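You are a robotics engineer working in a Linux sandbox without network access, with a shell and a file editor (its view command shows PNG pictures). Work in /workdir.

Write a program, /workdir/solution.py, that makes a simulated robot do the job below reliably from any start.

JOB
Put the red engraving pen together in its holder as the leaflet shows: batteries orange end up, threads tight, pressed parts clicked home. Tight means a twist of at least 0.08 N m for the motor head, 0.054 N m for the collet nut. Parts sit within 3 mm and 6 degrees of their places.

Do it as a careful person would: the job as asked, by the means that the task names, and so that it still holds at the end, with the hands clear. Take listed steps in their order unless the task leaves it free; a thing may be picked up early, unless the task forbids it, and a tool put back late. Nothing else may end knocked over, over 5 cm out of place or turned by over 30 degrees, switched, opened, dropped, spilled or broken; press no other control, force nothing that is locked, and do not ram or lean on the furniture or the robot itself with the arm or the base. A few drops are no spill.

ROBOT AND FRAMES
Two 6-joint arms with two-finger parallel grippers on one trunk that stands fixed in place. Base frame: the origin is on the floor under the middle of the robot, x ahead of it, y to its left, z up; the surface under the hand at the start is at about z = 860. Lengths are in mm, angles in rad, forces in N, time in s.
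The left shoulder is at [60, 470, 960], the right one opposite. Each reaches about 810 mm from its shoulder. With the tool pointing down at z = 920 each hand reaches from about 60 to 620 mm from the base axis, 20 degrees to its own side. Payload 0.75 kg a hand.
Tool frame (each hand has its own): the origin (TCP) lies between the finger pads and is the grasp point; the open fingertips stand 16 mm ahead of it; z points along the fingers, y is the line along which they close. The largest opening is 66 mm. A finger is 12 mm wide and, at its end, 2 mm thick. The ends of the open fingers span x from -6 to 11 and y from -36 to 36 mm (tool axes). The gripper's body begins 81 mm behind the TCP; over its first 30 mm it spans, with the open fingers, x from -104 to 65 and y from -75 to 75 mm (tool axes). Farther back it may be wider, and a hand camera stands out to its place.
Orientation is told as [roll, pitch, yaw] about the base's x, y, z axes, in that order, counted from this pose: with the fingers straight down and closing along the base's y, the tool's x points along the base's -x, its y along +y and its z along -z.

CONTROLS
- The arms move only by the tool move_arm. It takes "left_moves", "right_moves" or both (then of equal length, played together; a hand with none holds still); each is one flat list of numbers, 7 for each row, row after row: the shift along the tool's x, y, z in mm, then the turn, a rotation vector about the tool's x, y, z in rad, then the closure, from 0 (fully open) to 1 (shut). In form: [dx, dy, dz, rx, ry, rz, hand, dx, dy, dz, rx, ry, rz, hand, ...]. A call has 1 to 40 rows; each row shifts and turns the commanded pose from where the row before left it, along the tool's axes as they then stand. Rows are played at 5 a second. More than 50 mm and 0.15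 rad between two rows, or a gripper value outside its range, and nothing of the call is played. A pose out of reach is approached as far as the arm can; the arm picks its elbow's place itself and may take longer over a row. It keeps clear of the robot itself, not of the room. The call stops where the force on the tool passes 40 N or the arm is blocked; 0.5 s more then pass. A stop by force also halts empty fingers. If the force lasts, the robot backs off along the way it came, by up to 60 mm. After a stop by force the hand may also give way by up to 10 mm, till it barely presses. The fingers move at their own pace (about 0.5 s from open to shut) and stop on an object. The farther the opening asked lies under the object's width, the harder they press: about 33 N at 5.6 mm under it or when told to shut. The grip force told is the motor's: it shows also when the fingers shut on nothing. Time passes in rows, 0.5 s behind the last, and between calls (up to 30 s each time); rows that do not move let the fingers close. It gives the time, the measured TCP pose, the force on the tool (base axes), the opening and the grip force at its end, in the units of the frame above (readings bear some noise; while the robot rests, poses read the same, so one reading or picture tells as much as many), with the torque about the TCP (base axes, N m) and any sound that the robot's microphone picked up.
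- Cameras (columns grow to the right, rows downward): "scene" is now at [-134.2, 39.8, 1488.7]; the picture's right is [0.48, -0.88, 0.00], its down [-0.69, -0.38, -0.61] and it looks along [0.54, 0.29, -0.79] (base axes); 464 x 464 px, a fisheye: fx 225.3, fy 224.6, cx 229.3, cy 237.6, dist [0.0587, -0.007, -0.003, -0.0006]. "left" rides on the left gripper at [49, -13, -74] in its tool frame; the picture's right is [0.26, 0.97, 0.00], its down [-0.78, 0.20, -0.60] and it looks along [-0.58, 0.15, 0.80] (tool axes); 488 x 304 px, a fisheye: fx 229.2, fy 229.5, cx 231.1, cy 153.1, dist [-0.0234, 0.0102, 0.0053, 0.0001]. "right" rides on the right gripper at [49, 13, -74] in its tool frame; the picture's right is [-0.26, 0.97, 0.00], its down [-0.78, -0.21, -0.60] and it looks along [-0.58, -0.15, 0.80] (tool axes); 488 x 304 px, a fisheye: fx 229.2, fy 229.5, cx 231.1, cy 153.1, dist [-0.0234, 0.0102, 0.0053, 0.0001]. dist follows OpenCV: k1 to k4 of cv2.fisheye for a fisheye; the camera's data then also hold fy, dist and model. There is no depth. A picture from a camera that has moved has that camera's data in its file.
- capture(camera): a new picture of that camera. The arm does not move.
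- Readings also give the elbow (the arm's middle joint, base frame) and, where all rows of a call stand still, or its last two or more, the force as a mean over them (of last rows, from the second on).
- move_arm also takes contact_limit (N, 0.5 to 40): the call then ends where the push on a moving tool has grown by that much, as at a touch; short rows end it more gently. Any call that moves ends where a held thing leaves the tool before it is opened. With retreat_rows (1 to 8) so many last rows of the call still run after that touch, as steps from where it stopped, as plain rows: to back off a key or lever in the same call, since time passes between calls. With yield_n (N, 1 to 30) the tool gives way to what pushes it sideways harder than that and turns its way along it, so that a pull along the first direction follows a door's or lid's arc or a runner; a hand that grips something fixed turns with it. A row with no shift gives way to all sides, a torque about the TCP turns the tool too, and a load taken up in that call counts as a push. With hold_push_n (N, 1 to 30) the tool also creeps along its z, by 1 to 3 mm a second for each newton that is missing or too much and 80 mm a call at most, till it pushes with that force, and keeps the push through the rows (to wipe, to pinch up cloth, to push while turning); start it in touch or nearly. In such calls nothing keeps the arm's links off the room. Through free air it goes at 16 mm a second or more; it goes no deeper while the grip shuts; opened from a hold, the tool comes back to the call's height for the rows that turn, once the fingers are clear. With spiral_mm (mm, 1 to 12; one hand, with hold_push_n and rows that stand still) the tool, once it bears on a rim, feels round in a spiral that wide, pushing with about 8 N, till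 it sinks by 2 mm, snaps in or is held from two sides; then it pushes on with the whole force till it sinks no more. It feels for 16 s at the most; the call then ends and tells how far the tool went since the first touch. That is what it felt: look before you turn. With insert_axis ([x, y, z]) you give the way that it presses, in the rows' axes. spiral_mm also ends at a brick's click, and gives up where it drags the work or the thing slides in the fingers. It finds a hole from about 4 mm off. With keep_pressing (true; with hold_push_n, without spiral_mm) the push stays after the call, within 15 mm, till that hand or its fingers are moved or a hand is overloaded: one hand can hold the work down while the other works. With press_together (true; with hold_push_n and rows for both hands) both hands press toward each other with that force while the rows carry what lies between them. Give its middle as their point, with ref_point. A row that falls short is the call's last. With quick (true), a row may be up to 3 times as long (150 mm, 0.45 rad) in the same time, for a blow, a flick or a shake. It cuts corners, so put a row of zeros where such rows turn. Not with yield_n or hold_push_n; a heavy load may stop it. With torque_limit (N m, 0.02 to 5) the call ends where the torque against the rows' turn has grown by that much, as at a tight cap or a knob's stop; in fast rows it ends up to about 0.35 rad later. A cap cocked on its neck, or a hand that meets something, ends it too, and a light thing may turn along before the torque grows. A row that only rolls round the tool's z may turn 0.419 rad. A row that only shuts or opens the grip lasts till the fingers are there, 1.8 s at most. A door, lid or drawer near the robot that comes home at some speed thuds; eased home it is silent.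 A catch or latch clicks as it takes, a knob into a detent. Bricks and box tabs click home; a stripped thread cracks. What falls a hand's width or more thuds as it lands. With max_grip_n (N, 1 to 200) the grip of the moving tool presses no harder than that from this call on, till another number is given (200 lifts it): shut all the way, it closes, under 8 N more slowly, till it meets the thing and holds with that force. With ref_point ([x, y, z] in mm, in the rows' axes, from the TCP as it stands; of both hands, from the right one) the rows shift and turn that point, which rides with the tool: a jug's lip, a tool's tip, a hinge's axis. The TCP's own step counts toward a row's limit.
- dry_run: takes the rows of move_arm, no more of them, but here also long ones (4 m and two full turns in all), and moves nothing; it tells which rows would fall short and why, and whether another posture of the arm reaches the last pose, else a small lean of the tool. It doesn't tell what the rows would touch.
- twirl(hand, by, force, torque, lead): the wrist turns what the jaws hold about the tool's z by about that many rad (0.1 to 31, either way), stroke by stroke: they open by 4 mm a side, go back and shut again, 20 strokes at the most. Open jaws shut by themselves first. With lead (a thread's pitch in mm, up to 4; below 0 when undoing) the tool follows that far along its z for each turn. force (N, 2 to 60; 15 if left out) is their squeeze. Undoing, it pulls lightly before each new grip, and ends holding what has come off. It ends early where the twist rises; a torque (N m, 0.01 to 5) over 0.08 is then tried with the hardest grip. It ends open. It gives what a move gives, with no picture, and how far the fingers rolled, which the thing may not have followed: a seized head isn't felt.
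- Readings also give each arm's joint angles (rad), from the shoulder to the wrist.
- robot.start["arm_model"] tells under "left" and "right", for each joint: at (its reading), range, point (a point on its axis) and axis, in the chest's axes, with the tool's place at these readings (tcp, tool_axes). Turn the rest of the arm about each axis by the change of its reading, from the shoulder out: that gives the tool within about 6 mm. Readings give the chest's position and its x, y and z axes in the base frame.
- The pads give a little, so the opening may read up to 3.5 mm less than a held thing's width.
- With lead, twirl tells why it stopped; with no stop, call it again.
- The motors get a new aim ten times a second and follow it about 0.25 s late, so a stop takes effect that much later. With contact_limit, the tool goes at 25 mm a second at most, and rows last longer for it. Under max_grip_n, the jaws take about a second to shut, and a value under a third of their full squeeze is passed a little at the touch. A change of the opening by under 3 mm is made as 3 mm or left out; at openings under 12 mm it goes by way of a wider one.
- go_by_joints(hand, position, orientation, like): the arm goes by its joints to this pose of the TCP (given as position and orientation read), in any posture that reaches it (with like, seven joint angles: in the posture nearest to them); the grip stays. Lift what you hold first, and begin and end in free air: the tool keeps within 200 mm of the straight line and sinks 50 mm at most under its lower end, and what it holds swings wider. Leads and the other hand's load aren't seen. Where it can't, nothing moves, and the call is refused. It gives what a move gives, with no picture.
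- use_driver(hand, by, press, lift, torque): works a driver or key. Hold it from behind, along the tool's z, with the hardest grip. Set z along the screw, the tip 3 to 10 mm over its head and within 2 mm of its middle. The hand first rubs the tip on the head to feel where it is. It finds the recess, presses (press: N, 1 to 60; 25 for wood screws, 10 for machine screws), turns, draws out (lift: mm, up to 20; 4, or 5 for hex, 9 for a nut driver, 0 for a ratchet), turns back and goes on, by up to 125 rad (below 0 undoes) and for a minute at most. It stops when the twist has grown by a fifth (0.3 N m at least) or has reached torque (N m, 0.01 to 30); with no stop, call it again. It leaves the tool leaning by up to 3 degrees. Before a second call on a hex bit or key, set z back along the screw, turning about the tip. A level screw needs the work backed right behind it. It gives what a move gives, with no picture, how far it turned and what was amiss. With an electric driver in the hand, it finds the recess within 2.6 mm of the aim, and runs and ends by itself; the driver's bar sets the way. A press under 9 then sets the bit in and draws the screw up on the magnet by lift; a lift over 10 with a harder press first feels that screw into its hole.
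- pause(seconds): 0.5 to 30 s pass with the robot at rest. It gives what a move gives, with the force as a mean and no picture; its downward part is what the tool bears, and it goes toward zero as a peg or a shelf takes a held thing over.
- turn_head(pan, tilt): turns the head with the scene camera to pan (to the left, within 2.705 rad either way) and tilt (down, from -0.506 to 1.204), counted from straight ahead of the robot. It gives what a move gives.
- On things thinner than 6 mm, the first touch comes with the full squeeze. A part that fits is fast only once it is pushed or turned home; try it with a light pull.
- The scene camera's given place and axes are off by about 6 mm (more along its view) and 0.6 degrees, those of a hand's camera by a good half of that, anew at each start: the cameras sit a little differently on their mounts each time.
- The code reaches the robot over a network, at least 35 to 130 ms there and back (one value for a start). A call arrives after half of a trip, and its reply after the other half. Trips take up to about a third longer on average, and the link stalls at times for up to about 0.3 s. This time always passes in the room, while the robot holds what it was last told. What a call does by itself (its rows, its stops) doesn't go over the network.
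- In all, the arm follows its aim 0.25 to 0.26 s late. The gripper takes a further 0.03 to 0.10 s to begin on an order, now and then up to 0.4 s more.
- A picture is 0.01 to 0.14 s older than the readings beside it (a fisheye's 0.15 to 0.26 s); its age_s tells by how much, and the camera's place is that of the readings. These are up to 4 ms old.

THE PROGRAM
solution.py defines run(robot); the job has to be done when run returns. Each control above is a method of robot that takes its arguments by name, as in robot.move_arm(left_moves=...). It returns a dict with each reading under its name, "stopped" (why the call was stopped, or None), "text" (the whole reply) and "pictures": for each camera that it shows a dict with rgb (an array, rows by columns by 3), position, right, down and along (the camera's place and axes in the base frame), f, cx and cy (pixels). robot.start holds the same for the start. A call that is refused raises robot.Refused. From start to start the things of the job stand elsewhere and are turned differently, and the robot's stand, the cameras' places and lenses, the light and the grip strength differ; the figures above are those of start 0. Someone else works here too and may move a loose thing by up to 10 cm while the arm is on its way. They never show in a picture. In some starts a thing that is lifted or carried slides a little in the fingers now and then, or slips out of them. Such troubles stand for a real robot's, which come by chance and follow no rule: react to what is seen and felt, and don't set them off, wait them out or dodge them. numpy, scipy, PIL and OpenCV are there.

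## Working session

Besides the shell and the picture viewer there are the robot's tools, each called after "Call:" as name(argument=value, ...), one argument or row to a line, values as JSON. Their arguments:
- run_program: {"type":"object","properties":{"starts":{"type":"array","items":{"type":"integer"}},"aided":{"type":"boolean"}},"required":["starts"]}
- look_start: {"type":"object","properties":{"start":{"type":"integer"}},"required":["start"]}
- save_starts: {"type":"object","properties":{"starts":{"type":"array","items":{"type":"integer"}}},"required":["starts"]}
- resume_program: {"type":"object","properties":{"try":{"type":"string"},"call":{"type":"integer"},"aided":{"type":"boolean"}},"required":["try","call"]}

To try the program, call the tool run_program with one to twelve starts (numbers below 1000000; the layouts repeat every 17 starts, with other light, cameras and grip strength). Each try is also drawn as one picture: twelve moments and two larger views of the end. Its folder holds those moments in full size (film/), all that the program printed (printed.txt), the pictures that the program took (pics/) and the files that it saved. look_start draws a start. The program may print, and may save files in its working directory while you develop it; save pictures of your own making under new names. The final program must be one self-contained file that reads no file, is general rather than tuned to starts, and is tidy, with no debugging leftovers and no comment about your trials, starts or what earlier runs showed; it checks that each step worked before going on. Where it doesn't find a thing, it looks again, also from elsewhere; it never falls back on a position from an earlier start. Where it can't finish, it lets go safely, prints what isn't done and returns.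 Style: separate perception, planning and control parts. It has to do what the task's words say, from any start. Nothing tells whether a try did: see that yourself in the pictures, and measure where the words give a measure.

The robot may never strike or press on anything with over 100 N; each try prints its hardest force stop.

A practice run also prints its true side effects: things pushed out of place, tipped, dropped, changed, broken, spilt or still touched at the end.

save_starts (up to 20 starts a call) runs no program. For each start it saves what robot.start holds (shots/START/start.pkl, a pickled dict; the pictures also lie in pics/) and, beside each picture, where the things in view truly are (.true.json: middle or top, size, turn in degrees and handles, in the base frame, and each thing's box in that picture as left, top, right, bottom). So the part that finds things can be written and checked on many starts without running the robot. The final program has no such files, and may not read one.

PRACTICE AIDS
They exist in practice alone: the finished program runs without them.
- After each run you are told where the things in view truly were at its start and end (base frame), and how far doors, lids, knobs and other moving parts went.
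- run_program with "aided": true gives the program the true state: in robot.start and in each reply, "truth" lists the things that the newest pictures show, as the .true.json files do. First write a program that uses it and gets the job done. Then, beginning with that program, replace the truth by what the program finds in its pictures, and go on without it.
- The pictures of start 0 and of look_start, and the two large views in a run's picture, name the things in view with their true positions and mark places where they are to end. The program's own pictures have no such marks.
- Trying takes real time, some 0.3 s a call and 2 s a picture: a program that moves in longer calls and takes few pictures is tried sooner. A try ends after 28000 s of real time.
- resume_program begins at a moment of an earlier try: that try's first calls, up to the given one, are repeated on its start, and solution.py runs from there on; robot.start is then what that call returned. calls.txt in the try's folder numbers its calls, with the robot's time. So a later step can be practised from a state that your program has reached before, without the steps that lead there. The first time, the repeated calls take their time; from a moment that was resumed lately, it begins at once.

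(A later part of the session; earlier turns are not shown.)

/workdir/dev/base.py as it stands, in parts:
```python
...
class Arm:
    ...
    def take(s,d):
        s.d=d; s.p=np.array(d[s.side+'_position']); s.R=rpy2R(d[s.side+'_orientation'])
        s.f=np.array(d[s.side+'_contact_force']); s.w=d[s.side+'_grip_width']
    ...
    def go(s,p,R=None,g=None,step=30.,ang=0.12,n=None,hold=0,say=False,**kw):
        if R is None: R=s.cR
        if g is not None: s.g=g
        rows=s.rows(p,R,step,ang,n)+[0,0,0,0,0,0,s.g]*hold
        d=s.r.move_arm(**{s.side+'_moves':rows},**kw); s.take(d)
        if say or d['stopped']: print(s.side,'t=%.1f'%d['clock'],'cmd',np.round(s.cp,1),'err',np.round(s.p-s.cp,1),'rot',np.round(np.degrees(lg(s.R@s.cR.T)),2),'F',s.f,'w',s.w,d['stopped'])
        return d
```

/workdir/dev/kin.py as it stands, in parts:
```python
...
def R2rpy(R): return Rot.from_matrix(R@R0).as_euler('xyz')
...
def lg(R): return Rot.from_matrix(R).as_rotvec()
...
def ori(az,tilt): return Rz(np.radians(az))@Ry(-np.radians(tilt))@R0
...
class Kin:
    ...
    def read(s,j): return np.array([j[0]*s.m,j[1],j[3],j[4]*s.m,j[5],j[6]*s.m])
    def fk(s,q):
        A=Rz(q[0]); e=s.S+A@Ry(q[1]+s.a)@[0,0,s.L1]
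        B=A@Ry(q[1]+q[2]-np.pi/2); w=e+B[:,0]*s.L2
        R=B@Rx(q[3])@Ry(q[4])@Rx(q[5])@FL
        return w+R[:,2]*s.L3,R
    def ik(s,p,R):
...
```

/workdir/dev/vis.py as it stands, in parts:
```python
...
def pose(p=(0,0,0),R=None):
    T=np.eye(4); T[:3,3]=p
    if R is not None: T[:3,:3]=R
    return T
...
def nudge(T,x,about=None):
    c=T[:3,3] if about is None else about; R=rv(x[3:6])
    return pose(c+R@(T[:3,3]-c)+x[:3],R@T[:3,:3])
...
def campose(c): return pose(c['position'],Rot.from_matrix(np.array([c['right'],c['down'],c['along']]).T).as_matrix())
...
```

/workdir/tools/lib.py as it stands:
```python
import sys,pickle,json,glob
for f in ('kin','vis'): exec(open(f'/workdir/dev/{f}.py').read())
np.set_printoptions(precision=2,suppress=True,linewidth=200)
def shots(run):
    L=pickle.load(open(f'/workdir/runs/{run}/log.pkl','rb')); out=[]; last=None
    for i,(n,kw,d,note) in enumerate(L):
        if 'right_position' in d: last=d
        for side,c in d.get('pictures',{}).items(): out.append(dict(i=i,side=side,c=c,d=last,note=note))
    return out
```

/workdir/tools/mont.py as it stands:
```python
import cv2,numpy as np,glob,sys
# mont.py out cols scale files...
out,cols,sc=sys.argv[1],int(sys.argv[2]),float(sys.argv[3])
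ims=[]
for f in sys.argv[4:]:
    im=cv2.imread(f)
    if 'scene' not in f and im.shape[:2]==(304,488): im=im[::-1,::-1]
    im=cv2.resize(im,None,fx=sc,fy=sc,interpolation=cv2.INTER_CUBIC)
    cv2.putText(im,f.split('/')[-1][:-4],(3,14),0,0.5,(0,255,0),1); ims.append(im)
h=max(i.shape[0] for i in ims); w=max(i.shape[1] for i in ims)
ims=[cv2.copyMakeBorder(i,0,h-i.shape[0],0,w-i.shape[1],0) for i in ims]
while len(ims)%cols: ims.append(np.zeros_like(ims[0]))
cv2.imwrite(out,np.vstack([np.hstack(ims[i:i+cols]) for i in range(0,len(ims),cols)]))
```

```bash
cd /workdir && python tools/mont.py tmp/a.png 3 1.3 $(ls runs/004_start13/pics/*.png | tail -39 | head -21 | awk 'NR==1||NR==4||NR==6||NR==8||NR==10||NR==12||NR==14||NR==15||NR==18') && cat shots/13/pics/*scene.true.json | head -c 2500
```

```text
{"time_s": 0.0, "things": [{"name": "battery barrel", "centre": [383.0, 34.0, 917.0], "size": [22.0, 22.0, 96.0], "yaw": -90.0, "tilt": 0, "foot_top_z": [869.0, 965.0], "box": [117, 213, 133, 233]}, {"name": "battery", "centre": [383.0, 89.0, 891.0], "size": [10.0, 10.0, 44.0], "yaw": -90.0, "tilt": 0, "foot_top_z": [869.0, 913.0]}, {"name": "battery", "centre": [328.0, 89.0, 891.0], "size": [10.0, 10.0, 44.0], "yaw": -90.0, "tilt": 0, "foot_top_z": [869.0, 913.0]}, {"name": "rubber grip sleeve", "centre": [456.0, -201.0, 872.0], "size": [26.0, 26.0, 28.0], "yaw": 97.0, "tilt": 90, "foot_top_z": [857.0, 888.0], "box": [176, 186, 186, 195]}, {"name": "motor head", "centre": [380.0, -152.0, 902.0], "size": [23.0, 23.0, 66.0], "yaw": -90.0, "tilt": 0, "foot_top_z": [869.0, 935.0], "box": [172, 196, 181, 212]}, {"name": "nose ring", "centre": [275.0, -5.0, 873.0], "size": [26.0, 24.0, 9.0], "yaw": -90.0, "tilt": 0, "foot_top_z": [869.0, 878.0], "box": [147, 246, 155, 253]}, {"name":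 "yellow-banded burr", "centre": [295.0, -152.0, 893.0], "size": [2.0, 2.0, 38.0], "yaw": -90.0, "tilt": 1, "foot_top_z": [874.0, 912.0]}, {"name": "collet nut", "centre": [271.0, 52.0, 877.0], "size": [14.0, 14.0, 16.0], "yaw": -90.0, "tilt": 0, "foot_top_z": [869.0, 884.0]}, {"name": "clear guard cap", "centre": [321.0, -233.0, 878.0], "size": [20.0, 20.0, 46.0], "yaw": -53.0, "tilt": 89, "foot_top_z": [868.0, 889.0], "box": [197, 204, 212, 213]}, {"name": "pen parts board", "centre": [335.0, -60.0, 872.0], "size": [356.0, 180.0, 25.0], "yaw": -90.0, "tilt": 0, "foot_top_z": [860.0, 885.0], "box": [107, 192, 217, 278]}, {"name": "assembly holder", "centre": [355.0, -60.0, 890.0], "size": [90.0, 90.0, 42.0], "yaw": -90.0, "tilt": 0, "foot_top_z": [869.0, 911.0], "box": [140, 210, 173, 240]}, {"name": "engraving pen leaflet", "centre": [322.0, -509.0, 993.0], "size": [420.0, 193.0, 265.0], "yaw": -90.0, "tilt": 0, "foot_top_z": [860.0, 1125.0], "box": [207, 113, 320, 222]}, {"name": "polishing cloth", "centre": [335.0, 246.0, 861.0], "corners": [[433.0, 340.0, 862.0], [236.0, 353.0, 861.0], [225.0, 159.0, 861.0], [422.0, 146.0, 862.0]], "top_z": 864.0, "own_corners": [[236.0, 353.0, 861.0], [225.0, 159.0, 861.0], [422.0, 146.0, 862.0], [433.0, 340.0, 862.0]], "lies_open": 1.0, "box": [56, 240, 115, 317]}, {"name": "heart stencil", "centre": [530.0, -235.0, 860.0], "size": [100.0, 100.0, 0.0], "yaw": -94.0, "tilt": 0, "foot_top_z": [860.0, 860.0], "box": [166, 168, 197, 191]}, {"name
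```

View /workdir/tmp/a.png

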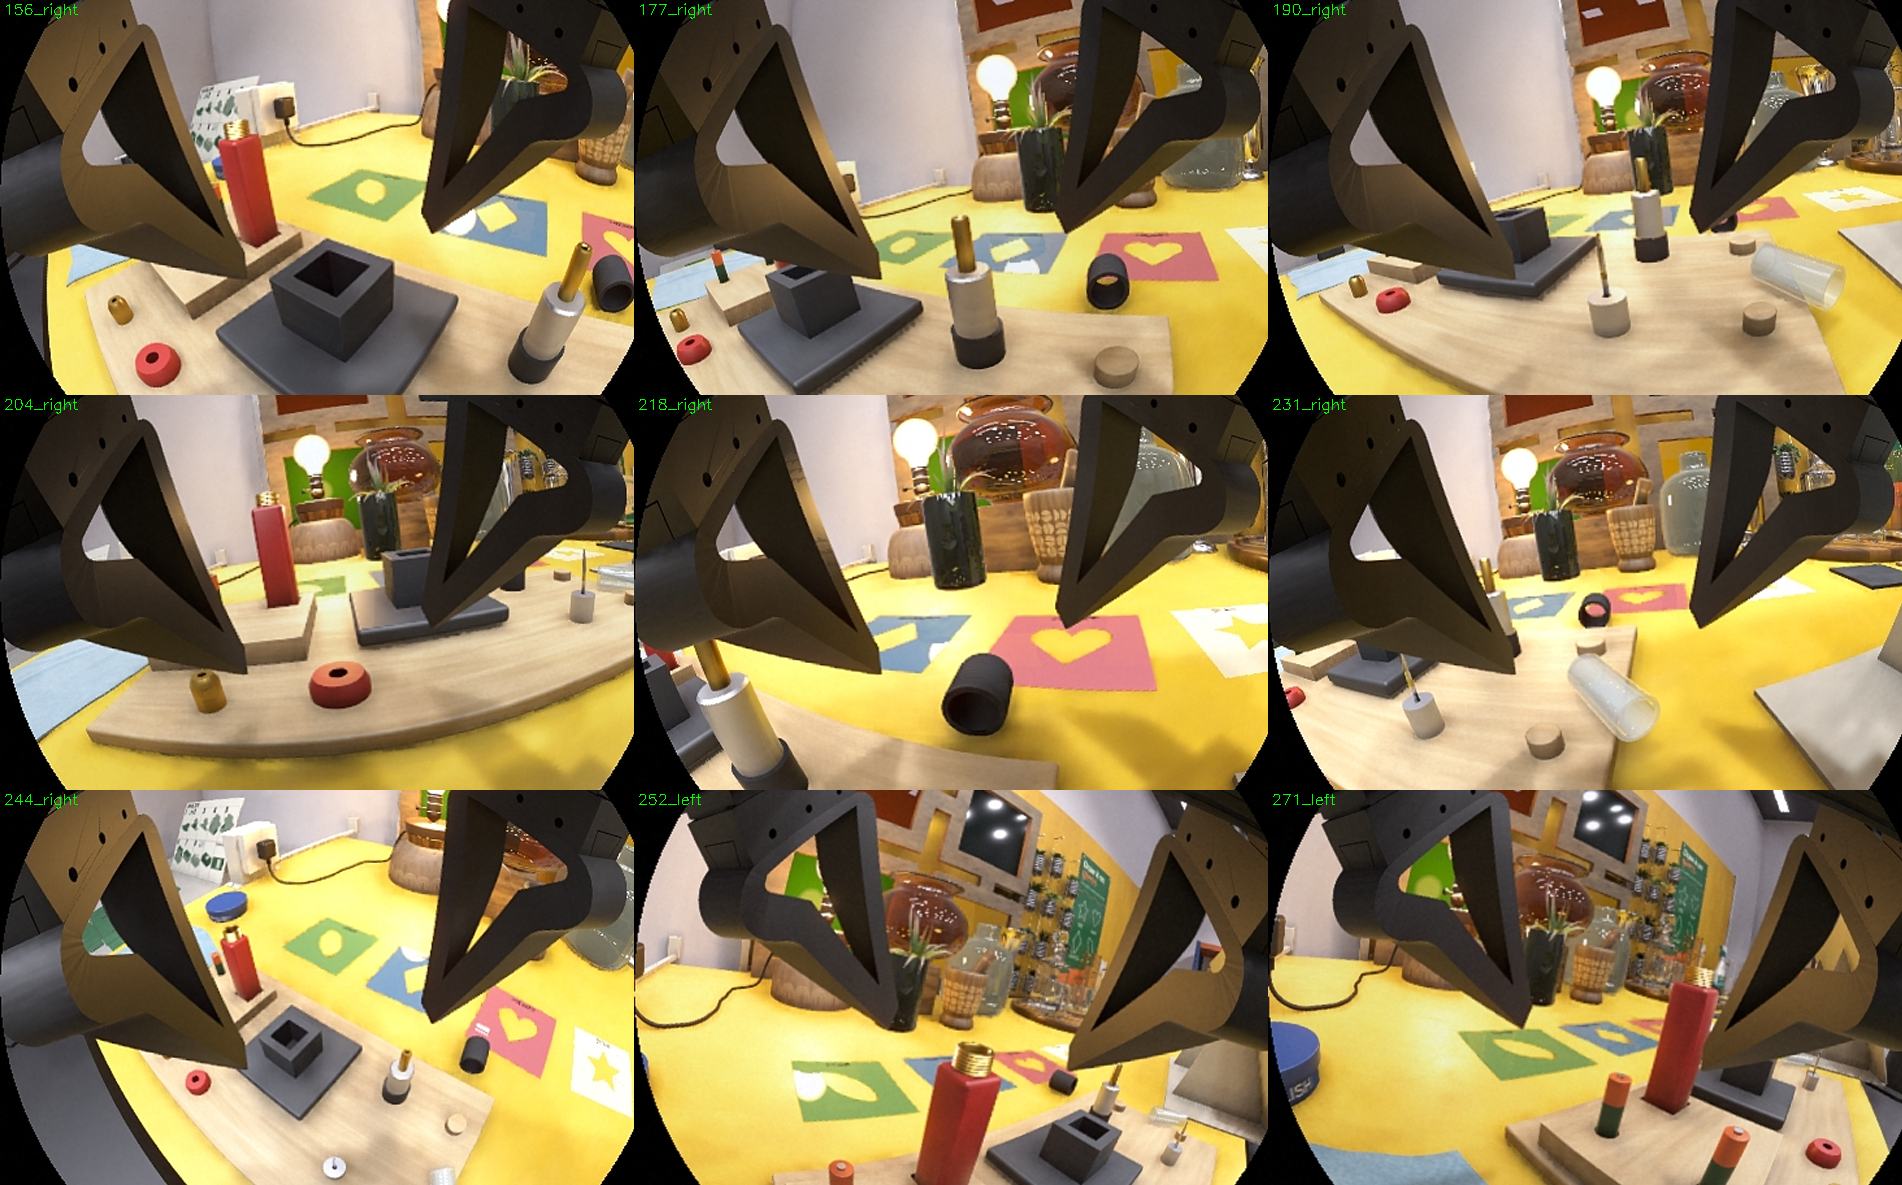

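```bash
cd /workdir && cat > tools/em.py <<'EOF'
exec(open('/workdir/tools/lib.py').read())
from scipy.optimize import least_squares
X,mm,MT=pickle.load(open('tmp/fing2.pkl','rb'))
D,PS=pickle.load(open('tmp/ba.pkl','rb'))
S={s['i']:s for s in shots('004_start13')}
for side in ('right','left'):
    k=Kin(side); obs=[]
    for i,sd,T,T0,mount in PS:
        if sd!=side: continue
        rd=campose(S[i]['c'])@inv(MT[side]); q=k.ik(rd[:3,3],rd[:3,:3]); tr=T@inv(mount)
        obs.append((q,tr,i)); print(i,q,k.read(S[i]['d'][side+'_joint angles'])-q if 0 else '',tr[:3,3]-rd[:3,3],np.degrees(lg(tr[:3,:3]@rd[:3,:3].T)))
    def tau(q):
        h=1e-4; f=lambda q:(k.fk(q)[0]-k.fk(q)[1][:,2]*100)[2]
        return np.array([(f(q+h*e)-f(q))/h for e in np.eye(6)])/300
    def res(x,use):
        r=[]
        for q,tr,i in obs:
            T=pose(*k.fk(q+x[:6]-use*x[6:12]*tau(q))); T=nudge(T,x[12:18],np.array([335,-60,869.]))@nudge(np.eye(4),x[18:24])
            r.append(np.r_[T[:3,3]-tr[:3,3],np.degrees(lg(T[:3,:3]@tr[:3,:3].T))*3])
        return np.array(r)
    sg=np.r_[np.ones(6)*.03,np.ones(6)*.02,[2,2,2,.003,.003,.003],[.7,.3,.7,.005,.005,.005]]
    for use in (0,1):
        o=least_squares(lambda x:np.r_[res(x,use).ravel()/.3,x/sg],np.zeros(24),loss='soft_l1',x_scale=sg)
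        print(side,use,o.x[:12]*1000,o.x[12:15],o.x[15:18]*1000,o.x[18:21],o.x[21:]*1000); print(res(o.x,use)/[1,1,1,3,3,3])
EOF
python tools/em.py; python - <<'EOF'
import pickle
L=pickle.load(open('/workdir/runs/004_start13/log.pkl','rb'))
print(L[5][2].keys()); print(L[5][2]['text']); print([ (k,type(v)) for k,v in L[0][2].items()])
EOF
```

```text
139 [ 0.97  0.19  1.81 -0.09  0.62  0.16]  [ 1.71  0.44 -0.91] [-1.42 -0.98  2.05]
145 [ 1.2   0.22  1.9  -0.98  0.7   1.54]  [ 0.89 -1.63  2.03] [ 0.34 -3.92  0.67]
151 [ 0.89  0.36  1.47  0.14  1.08 -0.55]  [ 1.11 -0.1  -0.35] [-0.75 -0.5   2.51]
157 [ 0.84 -0.04  2.26 -0.66  0.18  0.75]  [ 2.61  0.38 -0.36] [-1.84 -1.19  1.24]
163 [ 0.69  0.12  1.77  0.22  0.96 -0.63]  [ 0.67  0.28 -1.52] [-0.89 -0.55  2.59]
169 [ 1.2  -0.1   2.41 -1.26  0.49  1.75]  [4.71 1.77 1.37] [-1.51 -1.66  1.22]
175 [ 0.92  0.01  2.01  0.04  0.86 -0.15]  [ 1.46  0.02 -0.62] [-1.02 -0.5   2.45]
181 [ 1.42  0.44  1.64 -0.82  0.99  1.69]  [ 4.44 -0.02  2.21] [-1.73 -1.1   1.43]
187 [ 1.18  0.47  1.4  -0.09  1.12  0.51]  [ 2.8  -0.64 -0.07] [-0.99 -0.55  2.33]
193 [ 0.63  0.1   2.12 -0.29  0.23  0.37]  [ 1.9   0.65 -1.25] [-1.9  -0.58  1.89]
199 [ 0.48  0.26  1.69  0.3   0.89 -0.9 ]  [-0.43  1.1  -2.03] [-0.71 -0.28  2.47]
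205 [ 1.   -0.22  2.5  -1.01  0.49  1.5 ]  [5.58 0.5  0.92] [-1.71 -0.63  1.5 ]
211 [ 0.72 -0.05  2.1   0.04  0.91 -0.17]  [ 1.83  0.3  -0.82] [-0.87 -0.16  2.54]
217 [ 0.92  0.06  1.58 -0.    1.33  0.05]  [ 2.47 -0.26  0.42] [-1.08 -0.33  2.28]
right 0 [  2.19   1.46  -4.28 -10.84  16.23 -35.23  -0.     0.    -0.    -0.    -0.     0.  ] [ 1.7   1.1  -0.82] [3.67 0.59 0.64] [-1.31  0.17 -0.13] [ 1.03 -1.64 -0.59]
[[ 0.11 -0.14  0.19  0.03  0.08  0.03]
 [ 3.08  1.9  -0.11 -2.22  2.61  0.48]
 [-0.22  0.11 -0.31 -0.01 -0.02 -0.1 ]
 [ 0.4  -0.04 -0.31 -0.04 -0.03  0.24]
 [ 0.01  0.05  0.44  0.05  0.08 -0.15]
 [-0.03 -0.59  0.53 -0.04 -0.08  0.09]
 [ 0.23  0.1  -0.16  0.06  0.02 -0.02]
 [-0.56  0.23  0.17  0.01  0.01 -0.05]
 [-0.14  0.33  0.13 -0.01 -0.03 -0.06]
 [ 0.1   0.1  -0.17  0.02  0.04 -0.03]
 [ 0.55  0.01  0.63 -0.09 -0.06  0.06]
 [-1.03 -0.28  0.02 -0.14 -0.54 -0.01]
 [-0.13 -0.2  -0.11 -0.02  0.04 -0.05]
 [-0.31 -0.61 -0.9   0.11 -0.03 -0.07]]
right 1 [  2.2    0.15  -5.32 -11.12  15.97 -35.36  -0.     0.86   2.29  10.72   2.02  -0.  ] [ 1.86  1.39 -0.31] [4.38 0.28 0.59] [-1.39  0.16 -0.02] [ 1.02 -2.14 -0.59]
[[ 0.09 -0.18  0.11  0.02  0.08  0.04]
 [ 3.08  1.84 -0.17 -2.2   2.66  0.46]
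 [-0.18  0.1  -0.39 -0.03 -0.02 -0.08]
 [ 0.36 -0.04 -0.29 -0.03 -0.03  0.24]
 [-0.03  0.02  0.37  0.04  0.07 -0.13]
 [ 0.02 -0.59  0.65  0.   -0.07  0.07]
 [ 0.24  0.1  -0.11  0.08 -0.   -0.01]
 [-0.54  0.17  0.12  0.01  0.06 -0.08]
 [-0.04  0.34  0.1  -0.01 -0.04 -0.05]
 [ 0.01  0.14 -0.18  0.02  0.05 -0.03]
 [ 0.46  0.03  0.52 -0.11 -0.05  0.09]
 [-1.03 -0.26  0.12 -0.1  -0.54 -0.03]
 [-0.15 -0.14 -0.05  0.01  0.02 -0.04]
 [-0.27 -0.63 -0.94  0.12 -0.04 -0.07]]
224 [-0.96  0.15  1.86  0.19  0.35 -0.25]  [-1.18 -0.62  6.12] [-2.6   0.43  0.89]
230 [-0.89  0.38  1.29 -0.12  1.14  0.37]  [-1.56 -3.13  4.22] [-2.64  0.24  0.84]
236 [-1.13  0.29  1.65  0.7   0.78 -1.19]  [-3.69 -1.8   0.22] [-2.29  1.12 -0.05]
242 [-0.78  0.1   2.08 -0.83  0.27  0.99]  [4.25 3.14 3.91] [-1.42 -0.4   2.15]
248 [-1.01  0.02  2.23  0.79  0.14 -0.88]  [-3.36 -1.59  3.34] [-2.56  1.31  0.53]
254 [-1.31  0.12  2.17  1.26  0.45 -1.7 ]  [-4.36 -0.36 -1.42] [-1.46  2.1   0.24]
260 [-1.11  0.24  1.73  0.03  0.89 -0.08]  [-2.17 -4.31  2.75] [-2.54  0.65  1.07]
266 [-1.4   0.39  1.7   0.84  0.85 -1.57]  [-3.87 -1.58 -1.21] [-1.13  2.2   0.15]
left 0 [  8.1  -10.03   5.99 -30.78 -29.22   2.85   0.    -0.     0.     0.    -0.    -0.  ] [-2.84  0.36 -0.74] [-1.83 -0.36  2.26] [-0.13 -0.12  0.79] [3.21 1.63 0.08]
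[[ 0.51 -0.19 -0.98  0.03 -0.06 -0.08]
 [ 0.4  -0.23  0.11  0.02  0.   -0.08]
 [ 0.22 -0.15  0.38 -0.07  0.12  0.03]
 [-0.48  0.06  0.28 -0.08 -0.01  0.22]
 [ 0.13  0.04 -0.31  0.18 -0.26  0.  ]
 [-0.8   0.34  0.08  0.05  0.04  0.07]
 [-0.01  0.19 -0.17  0.02  0.1  -0.02]
 [-0.32 -0.    0.05 -0.7  -0.26  0.  ]]
left 1 [  7.32 -12.54  -5.05 -32.1  -29.06   2.16  -0.     0.36  12.49  -4.62 -10.21   0.  ] [-1.99  0.17 -1.03] [-1.53 -1.56  1.97] [ 0.07 -0.14  0.73] [2.7  2.8  0.06]
[[ 0.32 -0.14 -1.33  0.01 -0.04 -0.08]
 [ 0.18 -0.31 -0.02  0.04  0.01 -0.08]
 [ 0.07 -0.11  0.1  -0.05  0.16  0.01]
 [-0.31  0.13  0.26 -0.08 -0.03  0.3 ]
 [ 0.17 -0.07 -0.27  0.13 -0.24 -0.01]
 [-0.45  0.36  0.22  0.03  0.03  0.1 ]
 [ 0.06  0.17 -0.06  0.01  0.08 -0.  ]
 [-0.16  0.01  0.13 -0.7  -0.24  0.01]]
dict_keys(['stopped', 'text', 'right hand would fall short', 'pictures'])
right hand would fall short: row 1 (row 1: joint 2 at its end (1 is at the shoulder); short by 70.0 mm and 0.0 rad; no clear posture reaches the last pose from here)
[('stopped', <class 'NoneType'>), ('text', <class 'str'>), ('clock', <class 'float'>), ('left_position', <class 'list'>), ('left_orientation', <class 'list'>), ('left_contact_force', <class 'list'>), ('left_torque', <class 'list'>), ('left_grip_width', <class 'float'>), ('left_grip_force', <class 'float'>), ('left_joint angles', <class 'list'>), ('left_elbow', <class 'list'>), ('right_position', <class 'list'>), ('right_orientation', <class 'list'>), ('right_contact_force', <class 'list'>), ('right_torque', <class 'list'>), ('right_grip_width', <class 'float'>), ('right_grip_force', <class 'float'>), ('right_joint angles', <class 'list'>), ('right_elbow', <class 'list'>), ('chest position', <class 'list'>), ('chest axes', <class 'list'>), ('head pan, tilt',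 <class 'list'>), ('pictures', <class 'dict'>), ('arm_model', <class 'dict'>)]
```

```bash
cd /workdir && cat tools/jan.py; cat > tools/jan2.py <<'EOF'
exec(open('/workdir/tools/lib.py').read())
X,mm,MT=pickle.load(open('tmp/fing2.pkl','rb'))
L=pickle.load(open('runs/004_start13/log.pkl','rb'))
side='right';k=Kin(side); q0=None
np.set_printoptions(precision=1,suppress=True,linewidth=220,formatter={'float':lambda v:'%6.1f'%v})
for i,(n,kw,d,note) in enumerate(L[:140]):
    if i<6: continue
    if n=='move_arm':
        qc=k.ik(*note[side]); qr=k.read(d[side+'_joint angles'])
        if q0 is None: q0=qc
        if not(i+1<len(L) and L[i+1][0]=='capture'): continue
        c=L[i+1][2]['pictures'][side]; rd=campose(c)@inv(MT[side]); qp=k.ik(rd[:3,3],rd[:3,:3])
        print(i,'%6.1f'%((qc-q0)[0]*1e3),'read-cmd',(qr-qc)*1e3,'pic',(qp-q0)*1e3,'F',np.array(d[side+'_contact_force']))
print(c.keys(), c['position'], c['right'])
EOF
python tools/jan2.py
```

```text
import sys; sys.path.insert(0,'dev')
from kin import *
import pickle
np.set_printoptions(precision=1,suppress=True,linewidth=200,formatter={'float':lambda x:'%5.1f'%x})
L=pickle.load(open('runs/004_start13/log.pkl','rb'))
side=sys.argv[1]; k=Kin(side); q0=None
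d=L[0][2]; m=d['arm_model'][side]; p,R=k.fk(k.read(m['at'])); c=d['pictures'][side]
Rc=np.array([c['right'],c['down'],c['along']]).T; M=R.T@Rc; t=R.T@(c['position']-p); print(t,M)
for i,(n,kw,d,note) in enumerate(L[:int(sys.argv[3])]):
    if i<int(sys.argv[2]): continue
    if n=='capture':
        c=d['pictures'].get(side)
        if c: 
            Rc=np.array([c['right'],c['down'],c['along']]).T; Rt=Rc@M.T; pt=c['position']-Rt@t
            print('        cam q',(k.ik(pt,Rt)-q0)*1e3, 'dp',pt-p)
        continue
    p=np.array(d[side+'_position']); R=rpy2R(d[side+'_orientation'])
    qc=k.ik(*note[side]); q=k.read(d[side+'_joint angles']); qi=k.ik(p,R)
    if q0 is None: q0=qc; print(q0*57.3)
    print(i,'c %5.1f'%((qc-q0)[0]*1e3),'q',(q-q0)*1e3,'fk-p',k.fk(q)[0]-p,lg(k.fk(q)[1]@R.T)*1e3)
7    1.5 read-cmd [   1.4    6.9    1.5   -8.4   -0.6    2.4] pic [   3.9    9.7   -1.7   -8.8    1.5    6.8] F [   2.6    3.7    1.2]
10    4.5 read-cmd [  -1.6    3.9    4.5    4.6   -3.6   -3.6] pic [   3.1    9.3   -1.3    8.0    0.9    1.1] F [   1.3    1.2   -0.7]
13    7.5 read-cmd [  -1.6    0.9    7.5   -4.4    0.4    0.4] pic [   6.5    8.7   -1.1    3.7    7.6    9.8] F [   0.1   -0.3   -0.4]
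16   10.5 read-cmd [  -0.6   -2.1    4.5  -12.4    4.4    7.4] pic [  10.3    8.9   -6.5   -1.6   15.3   18.9] F [  -2.7   -2.8   -2.6]
19   13.5 read-cmd [  -0.6   -5.1    7.5  -11.4    3.4    9.4] pic [  14.9    8.7   -7.8    1.3   18.3   26.3] F [  -2.6   -4.8   -3.6]
22   16.5 read-cmd [   0.4   -5.1    7.5  -16.4    0.4   12.4] pic [  17.8   11.1   -9.7    0.3   17.9   30.9] F [  -2.9   -4.2   -1.3]
25   19.5 read-cmd [   0.4   -8.1   10.5  -10.4    1.4   14.4] pic [  20.7   11.1  -10.4    7.7   20.0   35.6] F [  -1.6   -2.8   -2.7]
28   16.5 read-cmd [   3.4   -5.1    5.5   -4.4    4.4    1.4] pic [  21.3   11.6  -11.1   11.5   19.6   20.6] F [  -3.0   -3.3   -1.8]
31   13.5 read-cmd [  -0.6   -2.1    2.5    7.6    7.4   -7.6] pic [  14.2   11.7  -11.9   20.5   20.4    7.8] F [  -3.3   -0.7   -2.3]
34   10.5 read-cmd [   2.4    0.9   -2.5   -7.4   10.4   11.4] pic [  13.8   12.1  -12.7    3.4   20.5   22.7] F [  -1.5   -0.8   -1.1]
37    7.5 read-cmd [   5.4    3.9   -3.5   -9.4    6.4   14.4] pic [  14.6   11.7  -12.0   -3.3   13.6   24.9] F [   1.5    2.0    1.4]
40    4.5 read-cmd [   5.4    6.9   -4.5   -1.4    2.4    6.4] pic [  11.0   11.5   -9.1    1.4    6.7   14.1] F [   3.5    3.7    2.2]
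43    1.5 read-cmd [   1.4    7.9   -4.5    5.6    5.4   -2.6] pic [   3.6   11.1   -6.9    5.8    6.6    1.9] F [   4.0    5.7    2.1]
46   -1.5 read-cmd [   0.4   10.9   -5.5    8.6    6.4   -8.6] pic [  -1.2   11.5   -5.4    7.4    4.2   -8.3] F [   3.2    5.2    1.9]
49   -4.5 read-cmd [   3.4   12.9   -6.5   -4.4    9.4    5.4] pic [  -0.8    8.8   -3.0   -8.8    3.7    2.9] F [   3.8    5.5    1.2]
52   -7.5 read-cmd [   3.4   11.9   -9.5    0.6   12.4    1.4] pic [  -4.2    6.3   -2.4   -8.3    3.5   -3.4] F [   3.5    4.6    0.0]
55  -10.5 read-cmd [   2.4   11.9   -5.5   -3.4    8.4    2.4] pic [  -8.2   -0.1    4.4  -16.4   -3.3   -2.6] F [   3.2    4.1    1.0]
58  -13.5 read-cmd [   3.4   10.9   -3.5   -9.4    6.4   12.4] pic [  -8.0   -2.7    9.5  -23.3   -7.4    0.1] F [   3.2    4.2    1.4]
61  -16.5 read-cmd [   3.4   10.9   -6.5   -2.4    9.4    3.4] pic [ -12.6   -4.9    9.7  -18.0   -7.5  -12.9] F [   3.1    4.4    0.9]
64  -19.5 read-cmd [   1.4   11.9   -5.5    5.6   10.4   -5.6] pic [ -17.3   -9.6   14.1  -14.7  -11.8  -23.8] F [   3.0    5.7    1.4]
67  -22.5 read-cmd [   2.4   10.9   -5.5   -3.4    6.4    5.4] pic [ -19.1  -10.1   16.0  -26.9  -16.1  -14.0] F [   3.5    4.2    0.6]
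70  -19.5 read-cmd [  -0.6    7.9   -0.5   -3.4    3.4    1.4] pic [ -19.0  -11.0   17.2  -23.4  -16.7  -16.5] F [   2.5    3.5    0.3]
73  -16.5 read-cmd [   1.4    4.9    2.5  -16.4    0.4   10.4] pic [ -14.9  -11.0   17.1  -32.6  -16.2   -4.9] F [   1.8    0.6   -1.0]
76  -13.5 read-cmd [  -1.6    1.9    5.5   -5.4    1.4    7.4] pic [ -14.8  -10.7   16.8  -20.2  -13.2   -4.8] F [   0.0   -0.4   -1.1]
79  -10.5 read-cmd [  -2.6   -1.1    6.5    0.6    1.4   -6.6] pic [ -13.5  -11.3   15.9  -10.4   -9.5  -15.4] F [  -3.4   -2.9   -2.9]
82   -7.5 read-cmd [  -5.6   -4.1    6.5    5.6    5.4   -9.6] pic [ -12.1  -10.8   12.2   -3.8   -2.8  -13.1] F [  -3.3   -3.4   -2.4]
85   -4.5 read-cmd [  -5.6   -5.1    7.5    0.6    2.4   -6.6] pic [  -8.5   -9.8   11.8   -5.7   -2.6   -8.6] F [  -2.3   -3.4   -1.7]
88   -1.5 read-cmd [   0.4   -6.1    8.5  -14.4   -0.6    9.4] pic [  -1.1   -6.7    9.5  -16.6   -2.4    8.9] F [  -1.7   -3.3   -1.7]
90   38.5 read-cmd [  -0.6   -9.1   15.5  -12.4   -3.6    4.4] pic [  38.5   29.8  -23.8   27.1   32.8   43.5] F [  -2.7   -3.9   -2.5]
93   -1.5 read-cmd [   4.4    9.9   -7.5   -3.4   13.4    7.4] pic [   3.7    8.1   -5.1   -7.6    9.5    8.1] F [   4.1    4.2    1.6]
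96  -41.5 read-cmd [   2.4    8.9   -5.5   -0.4   11.4    9.4] pic [ -37.4  -33.0   38.0  -45.7  -34.8  -29.9] F [   3.8    4.2    1.3]
99   -1.5 read-cmd [  -4.6   -8.1   10.5   -3.4    1.4   -4.6] pic [  -5.9   -9.2    9.7   -3.9   -0.8   -4.4] F [  -2.8   -3.4   -1.9]
102   38.5 read-cmd [  -2.6   -6.1    8.5  -12.4    1.4    5.4] pic [  37.0   33.3  -31.2   25.1   39.7   45.1] F [  -3.1   -4.6   -2.6]
105   -1.5 read-cmd [   7.4   12.9   -5.5   -8.4    6.4   10.4] pic [   6.2   10.8   -4.0  -10.8    3.9   11.1] F [   3.8    4.4    1.7]
108  -41.5 read-cmd [  -1.6   10.9   -5.5    6.6    8.4   -6.6] pic [ -41.2  -30.1   35.4  -38.3  -33.7  -41.2] F [   4.3    4.4    1.7]
111   -1.5 read-cmd [  -4.6   -8.1   12.5   -5.4   -2.6    0.4] pic [  -5.7   -9.5   12.4   -7.7   -3.6    0.0] F [  -2.7   -2.7   -2.5]
114   38.5 read-cmd [  -2.6   -6.1   10.5  -10.4   -3.6    5.4] pic [  36.2   32.7  -28.8   27.2   34.6   46.1] F [  -2.6   -4.1   -3.3]
117   -1.5 read-cmd [   0.4   12.9   -7.5   -2.4    6.4    5.4] pic [  -0.7   11.9   -6.4   -8.2    5.1    8.5] F [   4.5    4.9    1.3]
120  -41.5 read-cmd [   2.4   12.9   -8.5   -7.4   11.4    9.4] pic [ -38.5  -29.4   33.2  -48.4  -30.1  -33.0] F [   3.5    5.0    1.6]
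123   -1.5 read-cmd [  -1.6   -4.1    8.5  -14.4    1.4   10.4] pic [  -0.8   -5.2    8.1  -17.4   -0.4   13.1] F [  -2.2   -4.1   -2.0]
138  104.0 read-cmd [  -5.1   -2.7   -9.6   -4.9   12.3    1.9] pic [  99.4  431.4 -222.7 -100.6   52.8  169.3] F [  -0.2    0.6    2.8]
dict_keys(['position', 'right', 'down', 'along', 'f', 'cx', 'cy', 'fy', 'dist', 'model', 'age_s', 'rgb']) [ 283.0 -126.2  987.6] [  -0.6    0.8    0.1]
```

```bash
cd /workdir && python - <<'EOF'
import pickle
L=pickle.load(open('/workdir/runs/004_start13/log.pkl','rb'))
print(L[0][2]['arm_model']['right']); print(L[7][2]['text'])
EOF
cat > dev/e4.py <<'EOF'
def main(robot):
    np.set_printoptions(precision=1,suppress=True,linewidth=220,formatter={'float':lambda v:'%6.1f'%v})
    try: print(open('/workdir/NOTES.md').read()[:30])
    except Exception as e: print(e)
    A=Arm(robot,'right'); A.go([300,-200,1120]); A.go([330,-150,1080],ori(50,35)); A.go([330,-150,1060])
    def show(tag):
        qc=A.k.ik(A.cp,A.cR); print(tag,'%6.1f'%A.d['clock'],(A.k.read(A.d['right_joint angles'])-qc)*1e3,A.d['right_joint angles'][2],A.p-A.cp,lg(A.R@A.cR.T)*1e3)
    for i in range(8): A.go(A.cp); show('zero1')
    for i in range(4): A.go(A.cp,hold=8); show('zero9')
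    for i in range(4): A.take(robot.pause(seconds=1)); show('pause')
    for i in range(8): A.go(A.cp+[0,0,-.05]); show('tiny')
    for i in range(8): A.go(A.cp+[0,0,-1]); show('1mm')
    for i in range(8): A.go(A.cp+[0,0,-1],hold=3); show('1mm+h')
    for i in range(6): A.go(A.cp+[0,0,-5],n=5); show('5mm')
    for i in range(8):
        A.cp=A.cp+[0,0,-1]
        try: A.take(robot.go_by_joints(hand='right',position=list(map(float,A.cp)),orientation=list(map(float,R2rpy(A.cR)))))
        except robot.Refused as e: print(e)
        show('byj')
    print(A.d['text'])
    for i in range(4): A.go(A.cp); show('zero1')
    for i in range(4): A.go(A.cp+[0,0,-1],contact_limit=20); show('cl')
    for i in range(4): A.go(A.cp+[0,0,-1],quick=True); show('quick')
    for i in range(4): A.take(robot.move_arm(left_moves=[0,0,-1,0,0,0,0])); show('other')
EOF
cat dev/kin.py dev/base.py dev/e4.py > solution.py
```

```text
{'at': [0.65799, -0.08378, 0.0, 1.5804, 0.00367, 1.65702, 0.65485], 'range': [[-3.05433, 3.05433], [-1.81514, 1.22173], [0.0, 0.0], [0.03491, 3.10669], [-3.05433, 3.05433], [-1.8326, 2.19911], [-3.05433, 3.05433]], 'point': [[60.0, -470.0, -48.0], [60.0, -470.0, 0.0], [60.0, -470.0, 0.0], [87.1, -449.1, 303.9], [244.9, -327.1, 318.7], [323.8, -266.1, 326.2], [322.6, -266.6, 221.4]], 'axis': [[0.0, 0.0, 1.0], [-0.6115, 0.7913, 0.0], [0.0, 0.0, 0.0], [-0.6115, 0.7913, 0.0], [0.7891, 0.6098, 0.0741], [-0.6117, 0.7911, 0.0037], [-0.0118, -0.0044, -0.9999]], 'slides': [False, False, False, False, False, False, False], 'tcp': [321.5, -267.0, 126.4], 'tool_axes': [[-0.9999, -0.0026, 0.011], [-0.0027, 1.0, -0.0044], [-0.011, -0.0044, -0.9999]]}
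clock: 8.2
left_position: [331.7, 60.6, 1055.1]
left_orientation: [0.004, -0.775, -0.962]
left_contact_force: [0.7, -2.2, -2.2]
left_torque: [-0.13, -0.15, 0.01]
left_grip_width: 66.1
left_grip_force: 0.0
left_joint angles: [0.995, -0.003, 0.0, 1.782, -0.047, 0.59, 0.063]
left_elbow: [92.0, 421.1, 1259.9]
right_position: [329.9, -148.5, 1056.1]
right_orientation: [-0.001, -0.775, 0.874]
right_contact_force: [2.6, 3.7, 1.2]
right_torque: [-0.05, 0.08, -0.01]
right_grip_width: 66.1
right_grip_force: 0.2
right_joint angles: [0.873, -0.237, 0.0, 2.032, 0.0, 0.572, -0.002]
right_elbow: [52.1, -480.1, 1265.9]
left joints allow a turn about the tool's z of: [3.142, -2.967]
right joints allow a turn about the tool's z of: [2.967, -2.967]
chest position: [0.1, -0.1, 959.9]
chest axes: [[1.0, 0.0, 0.0], [0.0, 1.0, 0.0], [0.0, 0.0, 1.0]]
head pan, tilt: [-0.565, 1.007]
```

Call:
run_program(
  starts=[13],
)

```text
start 13: the program ran to its end; ended at 77 s after 73 calls; force stops 0; side effects: none; picture: runs/005_start13/film.png
truly, at the start (base frame, mm): battery barrel middle [383.0, 34.0, 917.0], turned -90.0 degrees; battery middle [383.0, 89.0, 891.0], turned -90.0 degrees; battery middle [328.0, 89.0, 891.0], turned -90.0 degrees; rubber grip sleeve middle [456.0, -201.0, 872.0], turned 97.0 degrees; motor head middle [380.0, -152.0, 902.0], turned -90.0 degrees; nose ring middle [275.0, -5.0, 873.0], turned -90.0 degrees; yellow-banded burr middle [295.0, -152.0, 893.0], turned -90.0 degrees; collet nut middle [271.0, 52.0, 877.0], turned -90.0 degrees; clear guard cap middle [321.0, -233.0, 878.0], turned -53.0 degrees; pen parts board middle [335.0, -60.0, 872.0], turned -90.0 degrees; assembly holder middle [355.0, -60.0, 890.0], turned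 -90.0 degrees; engraving pen leaflet middle [322.0, -509.0, 993.0], turned -90.0 degrees; polishing cloth middle [335.0, 246.0, 861.0], its own corners [[236.0, 353.0, 861.0], [225.0, 159.0, 861.0], [422.0, 146.0, 862.0], [433.0, 340.0, 862.0]], 100% lying open; heart stencil middle [530.0, -235.0, 860.0], turned -94.0 degrees; star stencil middle [535.0, -370.0, 860.0], turned -87.0 degrees; leaf stencil middle [530.0, 35.0, 860.0], turned -92.0 degrees
truly, at the end (base frame, mm): battery barrel middle [383.0, 34.0, 917.0], turned -90.0 degrees; battery middle [383.0, 89.0, 891.0], turned -90.0 degrees; battery middle [328.0, 89.0, 891.0], turned -90.0 degrees; rubber grip sleeve middle [456.0, -201.0, 872.0], turned 97.0 degrees; motor head middle [380.0, -152.0, 902.0], turned -90.0 degrees; nose ring middle [275.0, -5.0, 873.0], turned -90.0 degrees; yellow-banded burr middle [295.0, -152.0, 893.0], turned -90.0 degrees; collet nut middle [271.0, 52.0, 877.0], turned -90.0 degrees; clear guard cap middle [321.0, -233.0, 878.0], turned -53.0 degrees; assembly holder middle [355.0, -60.0, 890.0], turned -90.0 degrees; pen parts board middle [335.0, -60.0, 872.0], turned -90.0 degrees; diamond stencil middle [535.0, -100.0, 860.0], turned -88.0 degrees; heart stencil middle [530.0, -235.0, 860.0], turned -94.0 degrees; polishing cloth middle [335.0, 246.0, 861.0], its own corners [[236.0, 353.0, 861.0], [225.0, 159.0, 861.0], [422.0, 146.0, 862.0], [433.0, 340.0, 862.0]], 100% lying open; leaf stencil middle [530.0, 35.0, 860.0], turned -92.0 degrees; star stencil middle [535.0, -370.0, 860.0], turned -87.0 degrees
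2.8   -3.0] 0.0 [  -1.5   -0.5   -2.9] [  -8.4    3.8    5.6]
clock: 64.5
left_position: [279.0, 75.6, 1084.3]
left_orientation: [0.016, 0.007, -0.004]
left_contact_force: [0.2, 0.0, 0.0]
left_torque: [-0.03, -0.02, 0.03]
left_grip_width: 66.1
left_grip_force: 0.1
left_joint angles: [1.065, 0.361, 0.0, 0.993, -0.002, 1.805, 1.059]
left_elbow: [137.8, 329.0, 1219.9]
right_position: [328.5, -150.5, 1002.7]
right_orientation: [-0.003, -0.602, 0.88]
right_contact_force: [0.1, 1.0, 1.8]
right_torque: [-0.16, 0.1, 0.03]
right_grip_width: 66.1
right_grip_force: 0.1
right_joint angles: [0.871, -0.129, 0.0, 2.032, 0.0, 0.637, -0.009]
right_elbow: [72.8, -453.9, 1265.1]
chest position: [0.1, -0.1, 959.9]
chest axes: [[1.0, 0.0, 0.0], [0.0, 1.0, 0.0], [0.0, 0.0, 1.0]]
head pan, tilt: [-0.565, 1.007]
zero1   65.2 [   2.1    3.8    4.6   -3.6    0.8   -3.0] 0.0 [  -1.5   -0.5   -3.4] [  -8.4    3.8    5.6]
zero1   66.0 [   2.1    3.8    4.6   -3.6    0.8   -3.0] 0.0 [  -1.3   -0.6   -3.6] [  -8.4    3.8    5.6]
zero1   66.7 [   2.1    3.8    4.6   -3.6    0.8   -3.0] 0.0 [  -1.3   -0.6   -3.7] [  -8.4    3.8    5.6]
zero1   67.5 [   2.1    3.8    5.6   -3.6    0.8   -3.0] 0.0 [  -1.3   -0.7   -3.8] [  -8.4    3.8    5.6]
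cl   68.3 [   2.1    2.7    5.3   -1.6    3.3   -3.0] 0.0 [  -1.5   -0.9   -3.4] [  -8.4    3.8    5.6]
cl   69.0 [   2.1    2.6    2.9   -1.7    2.7   -3.0] 0.0 [  -1.3   -0.7   -2.6] [  -8.4    3.8    5.6]
cl   69.8 [   2.1    1.5    5.6   -1.7    3.2   -2.9] 0.0 [  -1.5   -1.1   -3.2] [  -8.4    3.8    5.6]
cl   70.5 [   2.1    2.4    3.3   -1.7    0.6   -2.9] 0.0 [  -1.2   -0.6   -2.9] [  -7.4    1.9    5.1]
quick   71.3 [   2.1    1.2    4.9   -3.7    1.1   -2.9] 0.0 [  -1.5   -1.1   -2.9] [  -7.4    1.9    5.1]
quick   72.0 [   2.1    0.1    5.6   -3.7    0.5   -2.9] 0.0 [  -1.5   -1.1   -2.5] [  -7.4    1.9    5.1]
quick   72.8 [   2.1    0.9    5.3   -3.8    1.0   -2.9] 0.0 [  -1.3   -0.7   -2.5] [  -7.4    1.9    5.1]
quick   73.5 [   2.1   -0.2    5.1   -3.8    2.4   -2.8] 0.0 [  -1.3   -1.0   -2.2] [  -7.4    1.9    5.1]
other   74.3 [   2.1    1.8    5.1   -3.8    2.4   -2.8] 0.0 [  -1.4   -1.0   -2.4] [  -7.4    1.9    5.1]
other   75.0 [   2.1    1.8    5.1   -3.8    2.4   -2.8] 0.0 [  -1.4   -1.1   -2.6] [  -7.4    1.9    5.1]
other   75.8 [   2.1    1.8    7.1   -3.8    2.4   -2.8] 0.0 [  -1.5   -1.0   -2.7] [  -7.4    1.9    5.1]
other   76.6 [   2.1    1.8    7.1   -3.8    2.4   -2.8] 0.0 [  -1.5   -1.1   -2.8] [  -8.9    3.1    5.1]
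```

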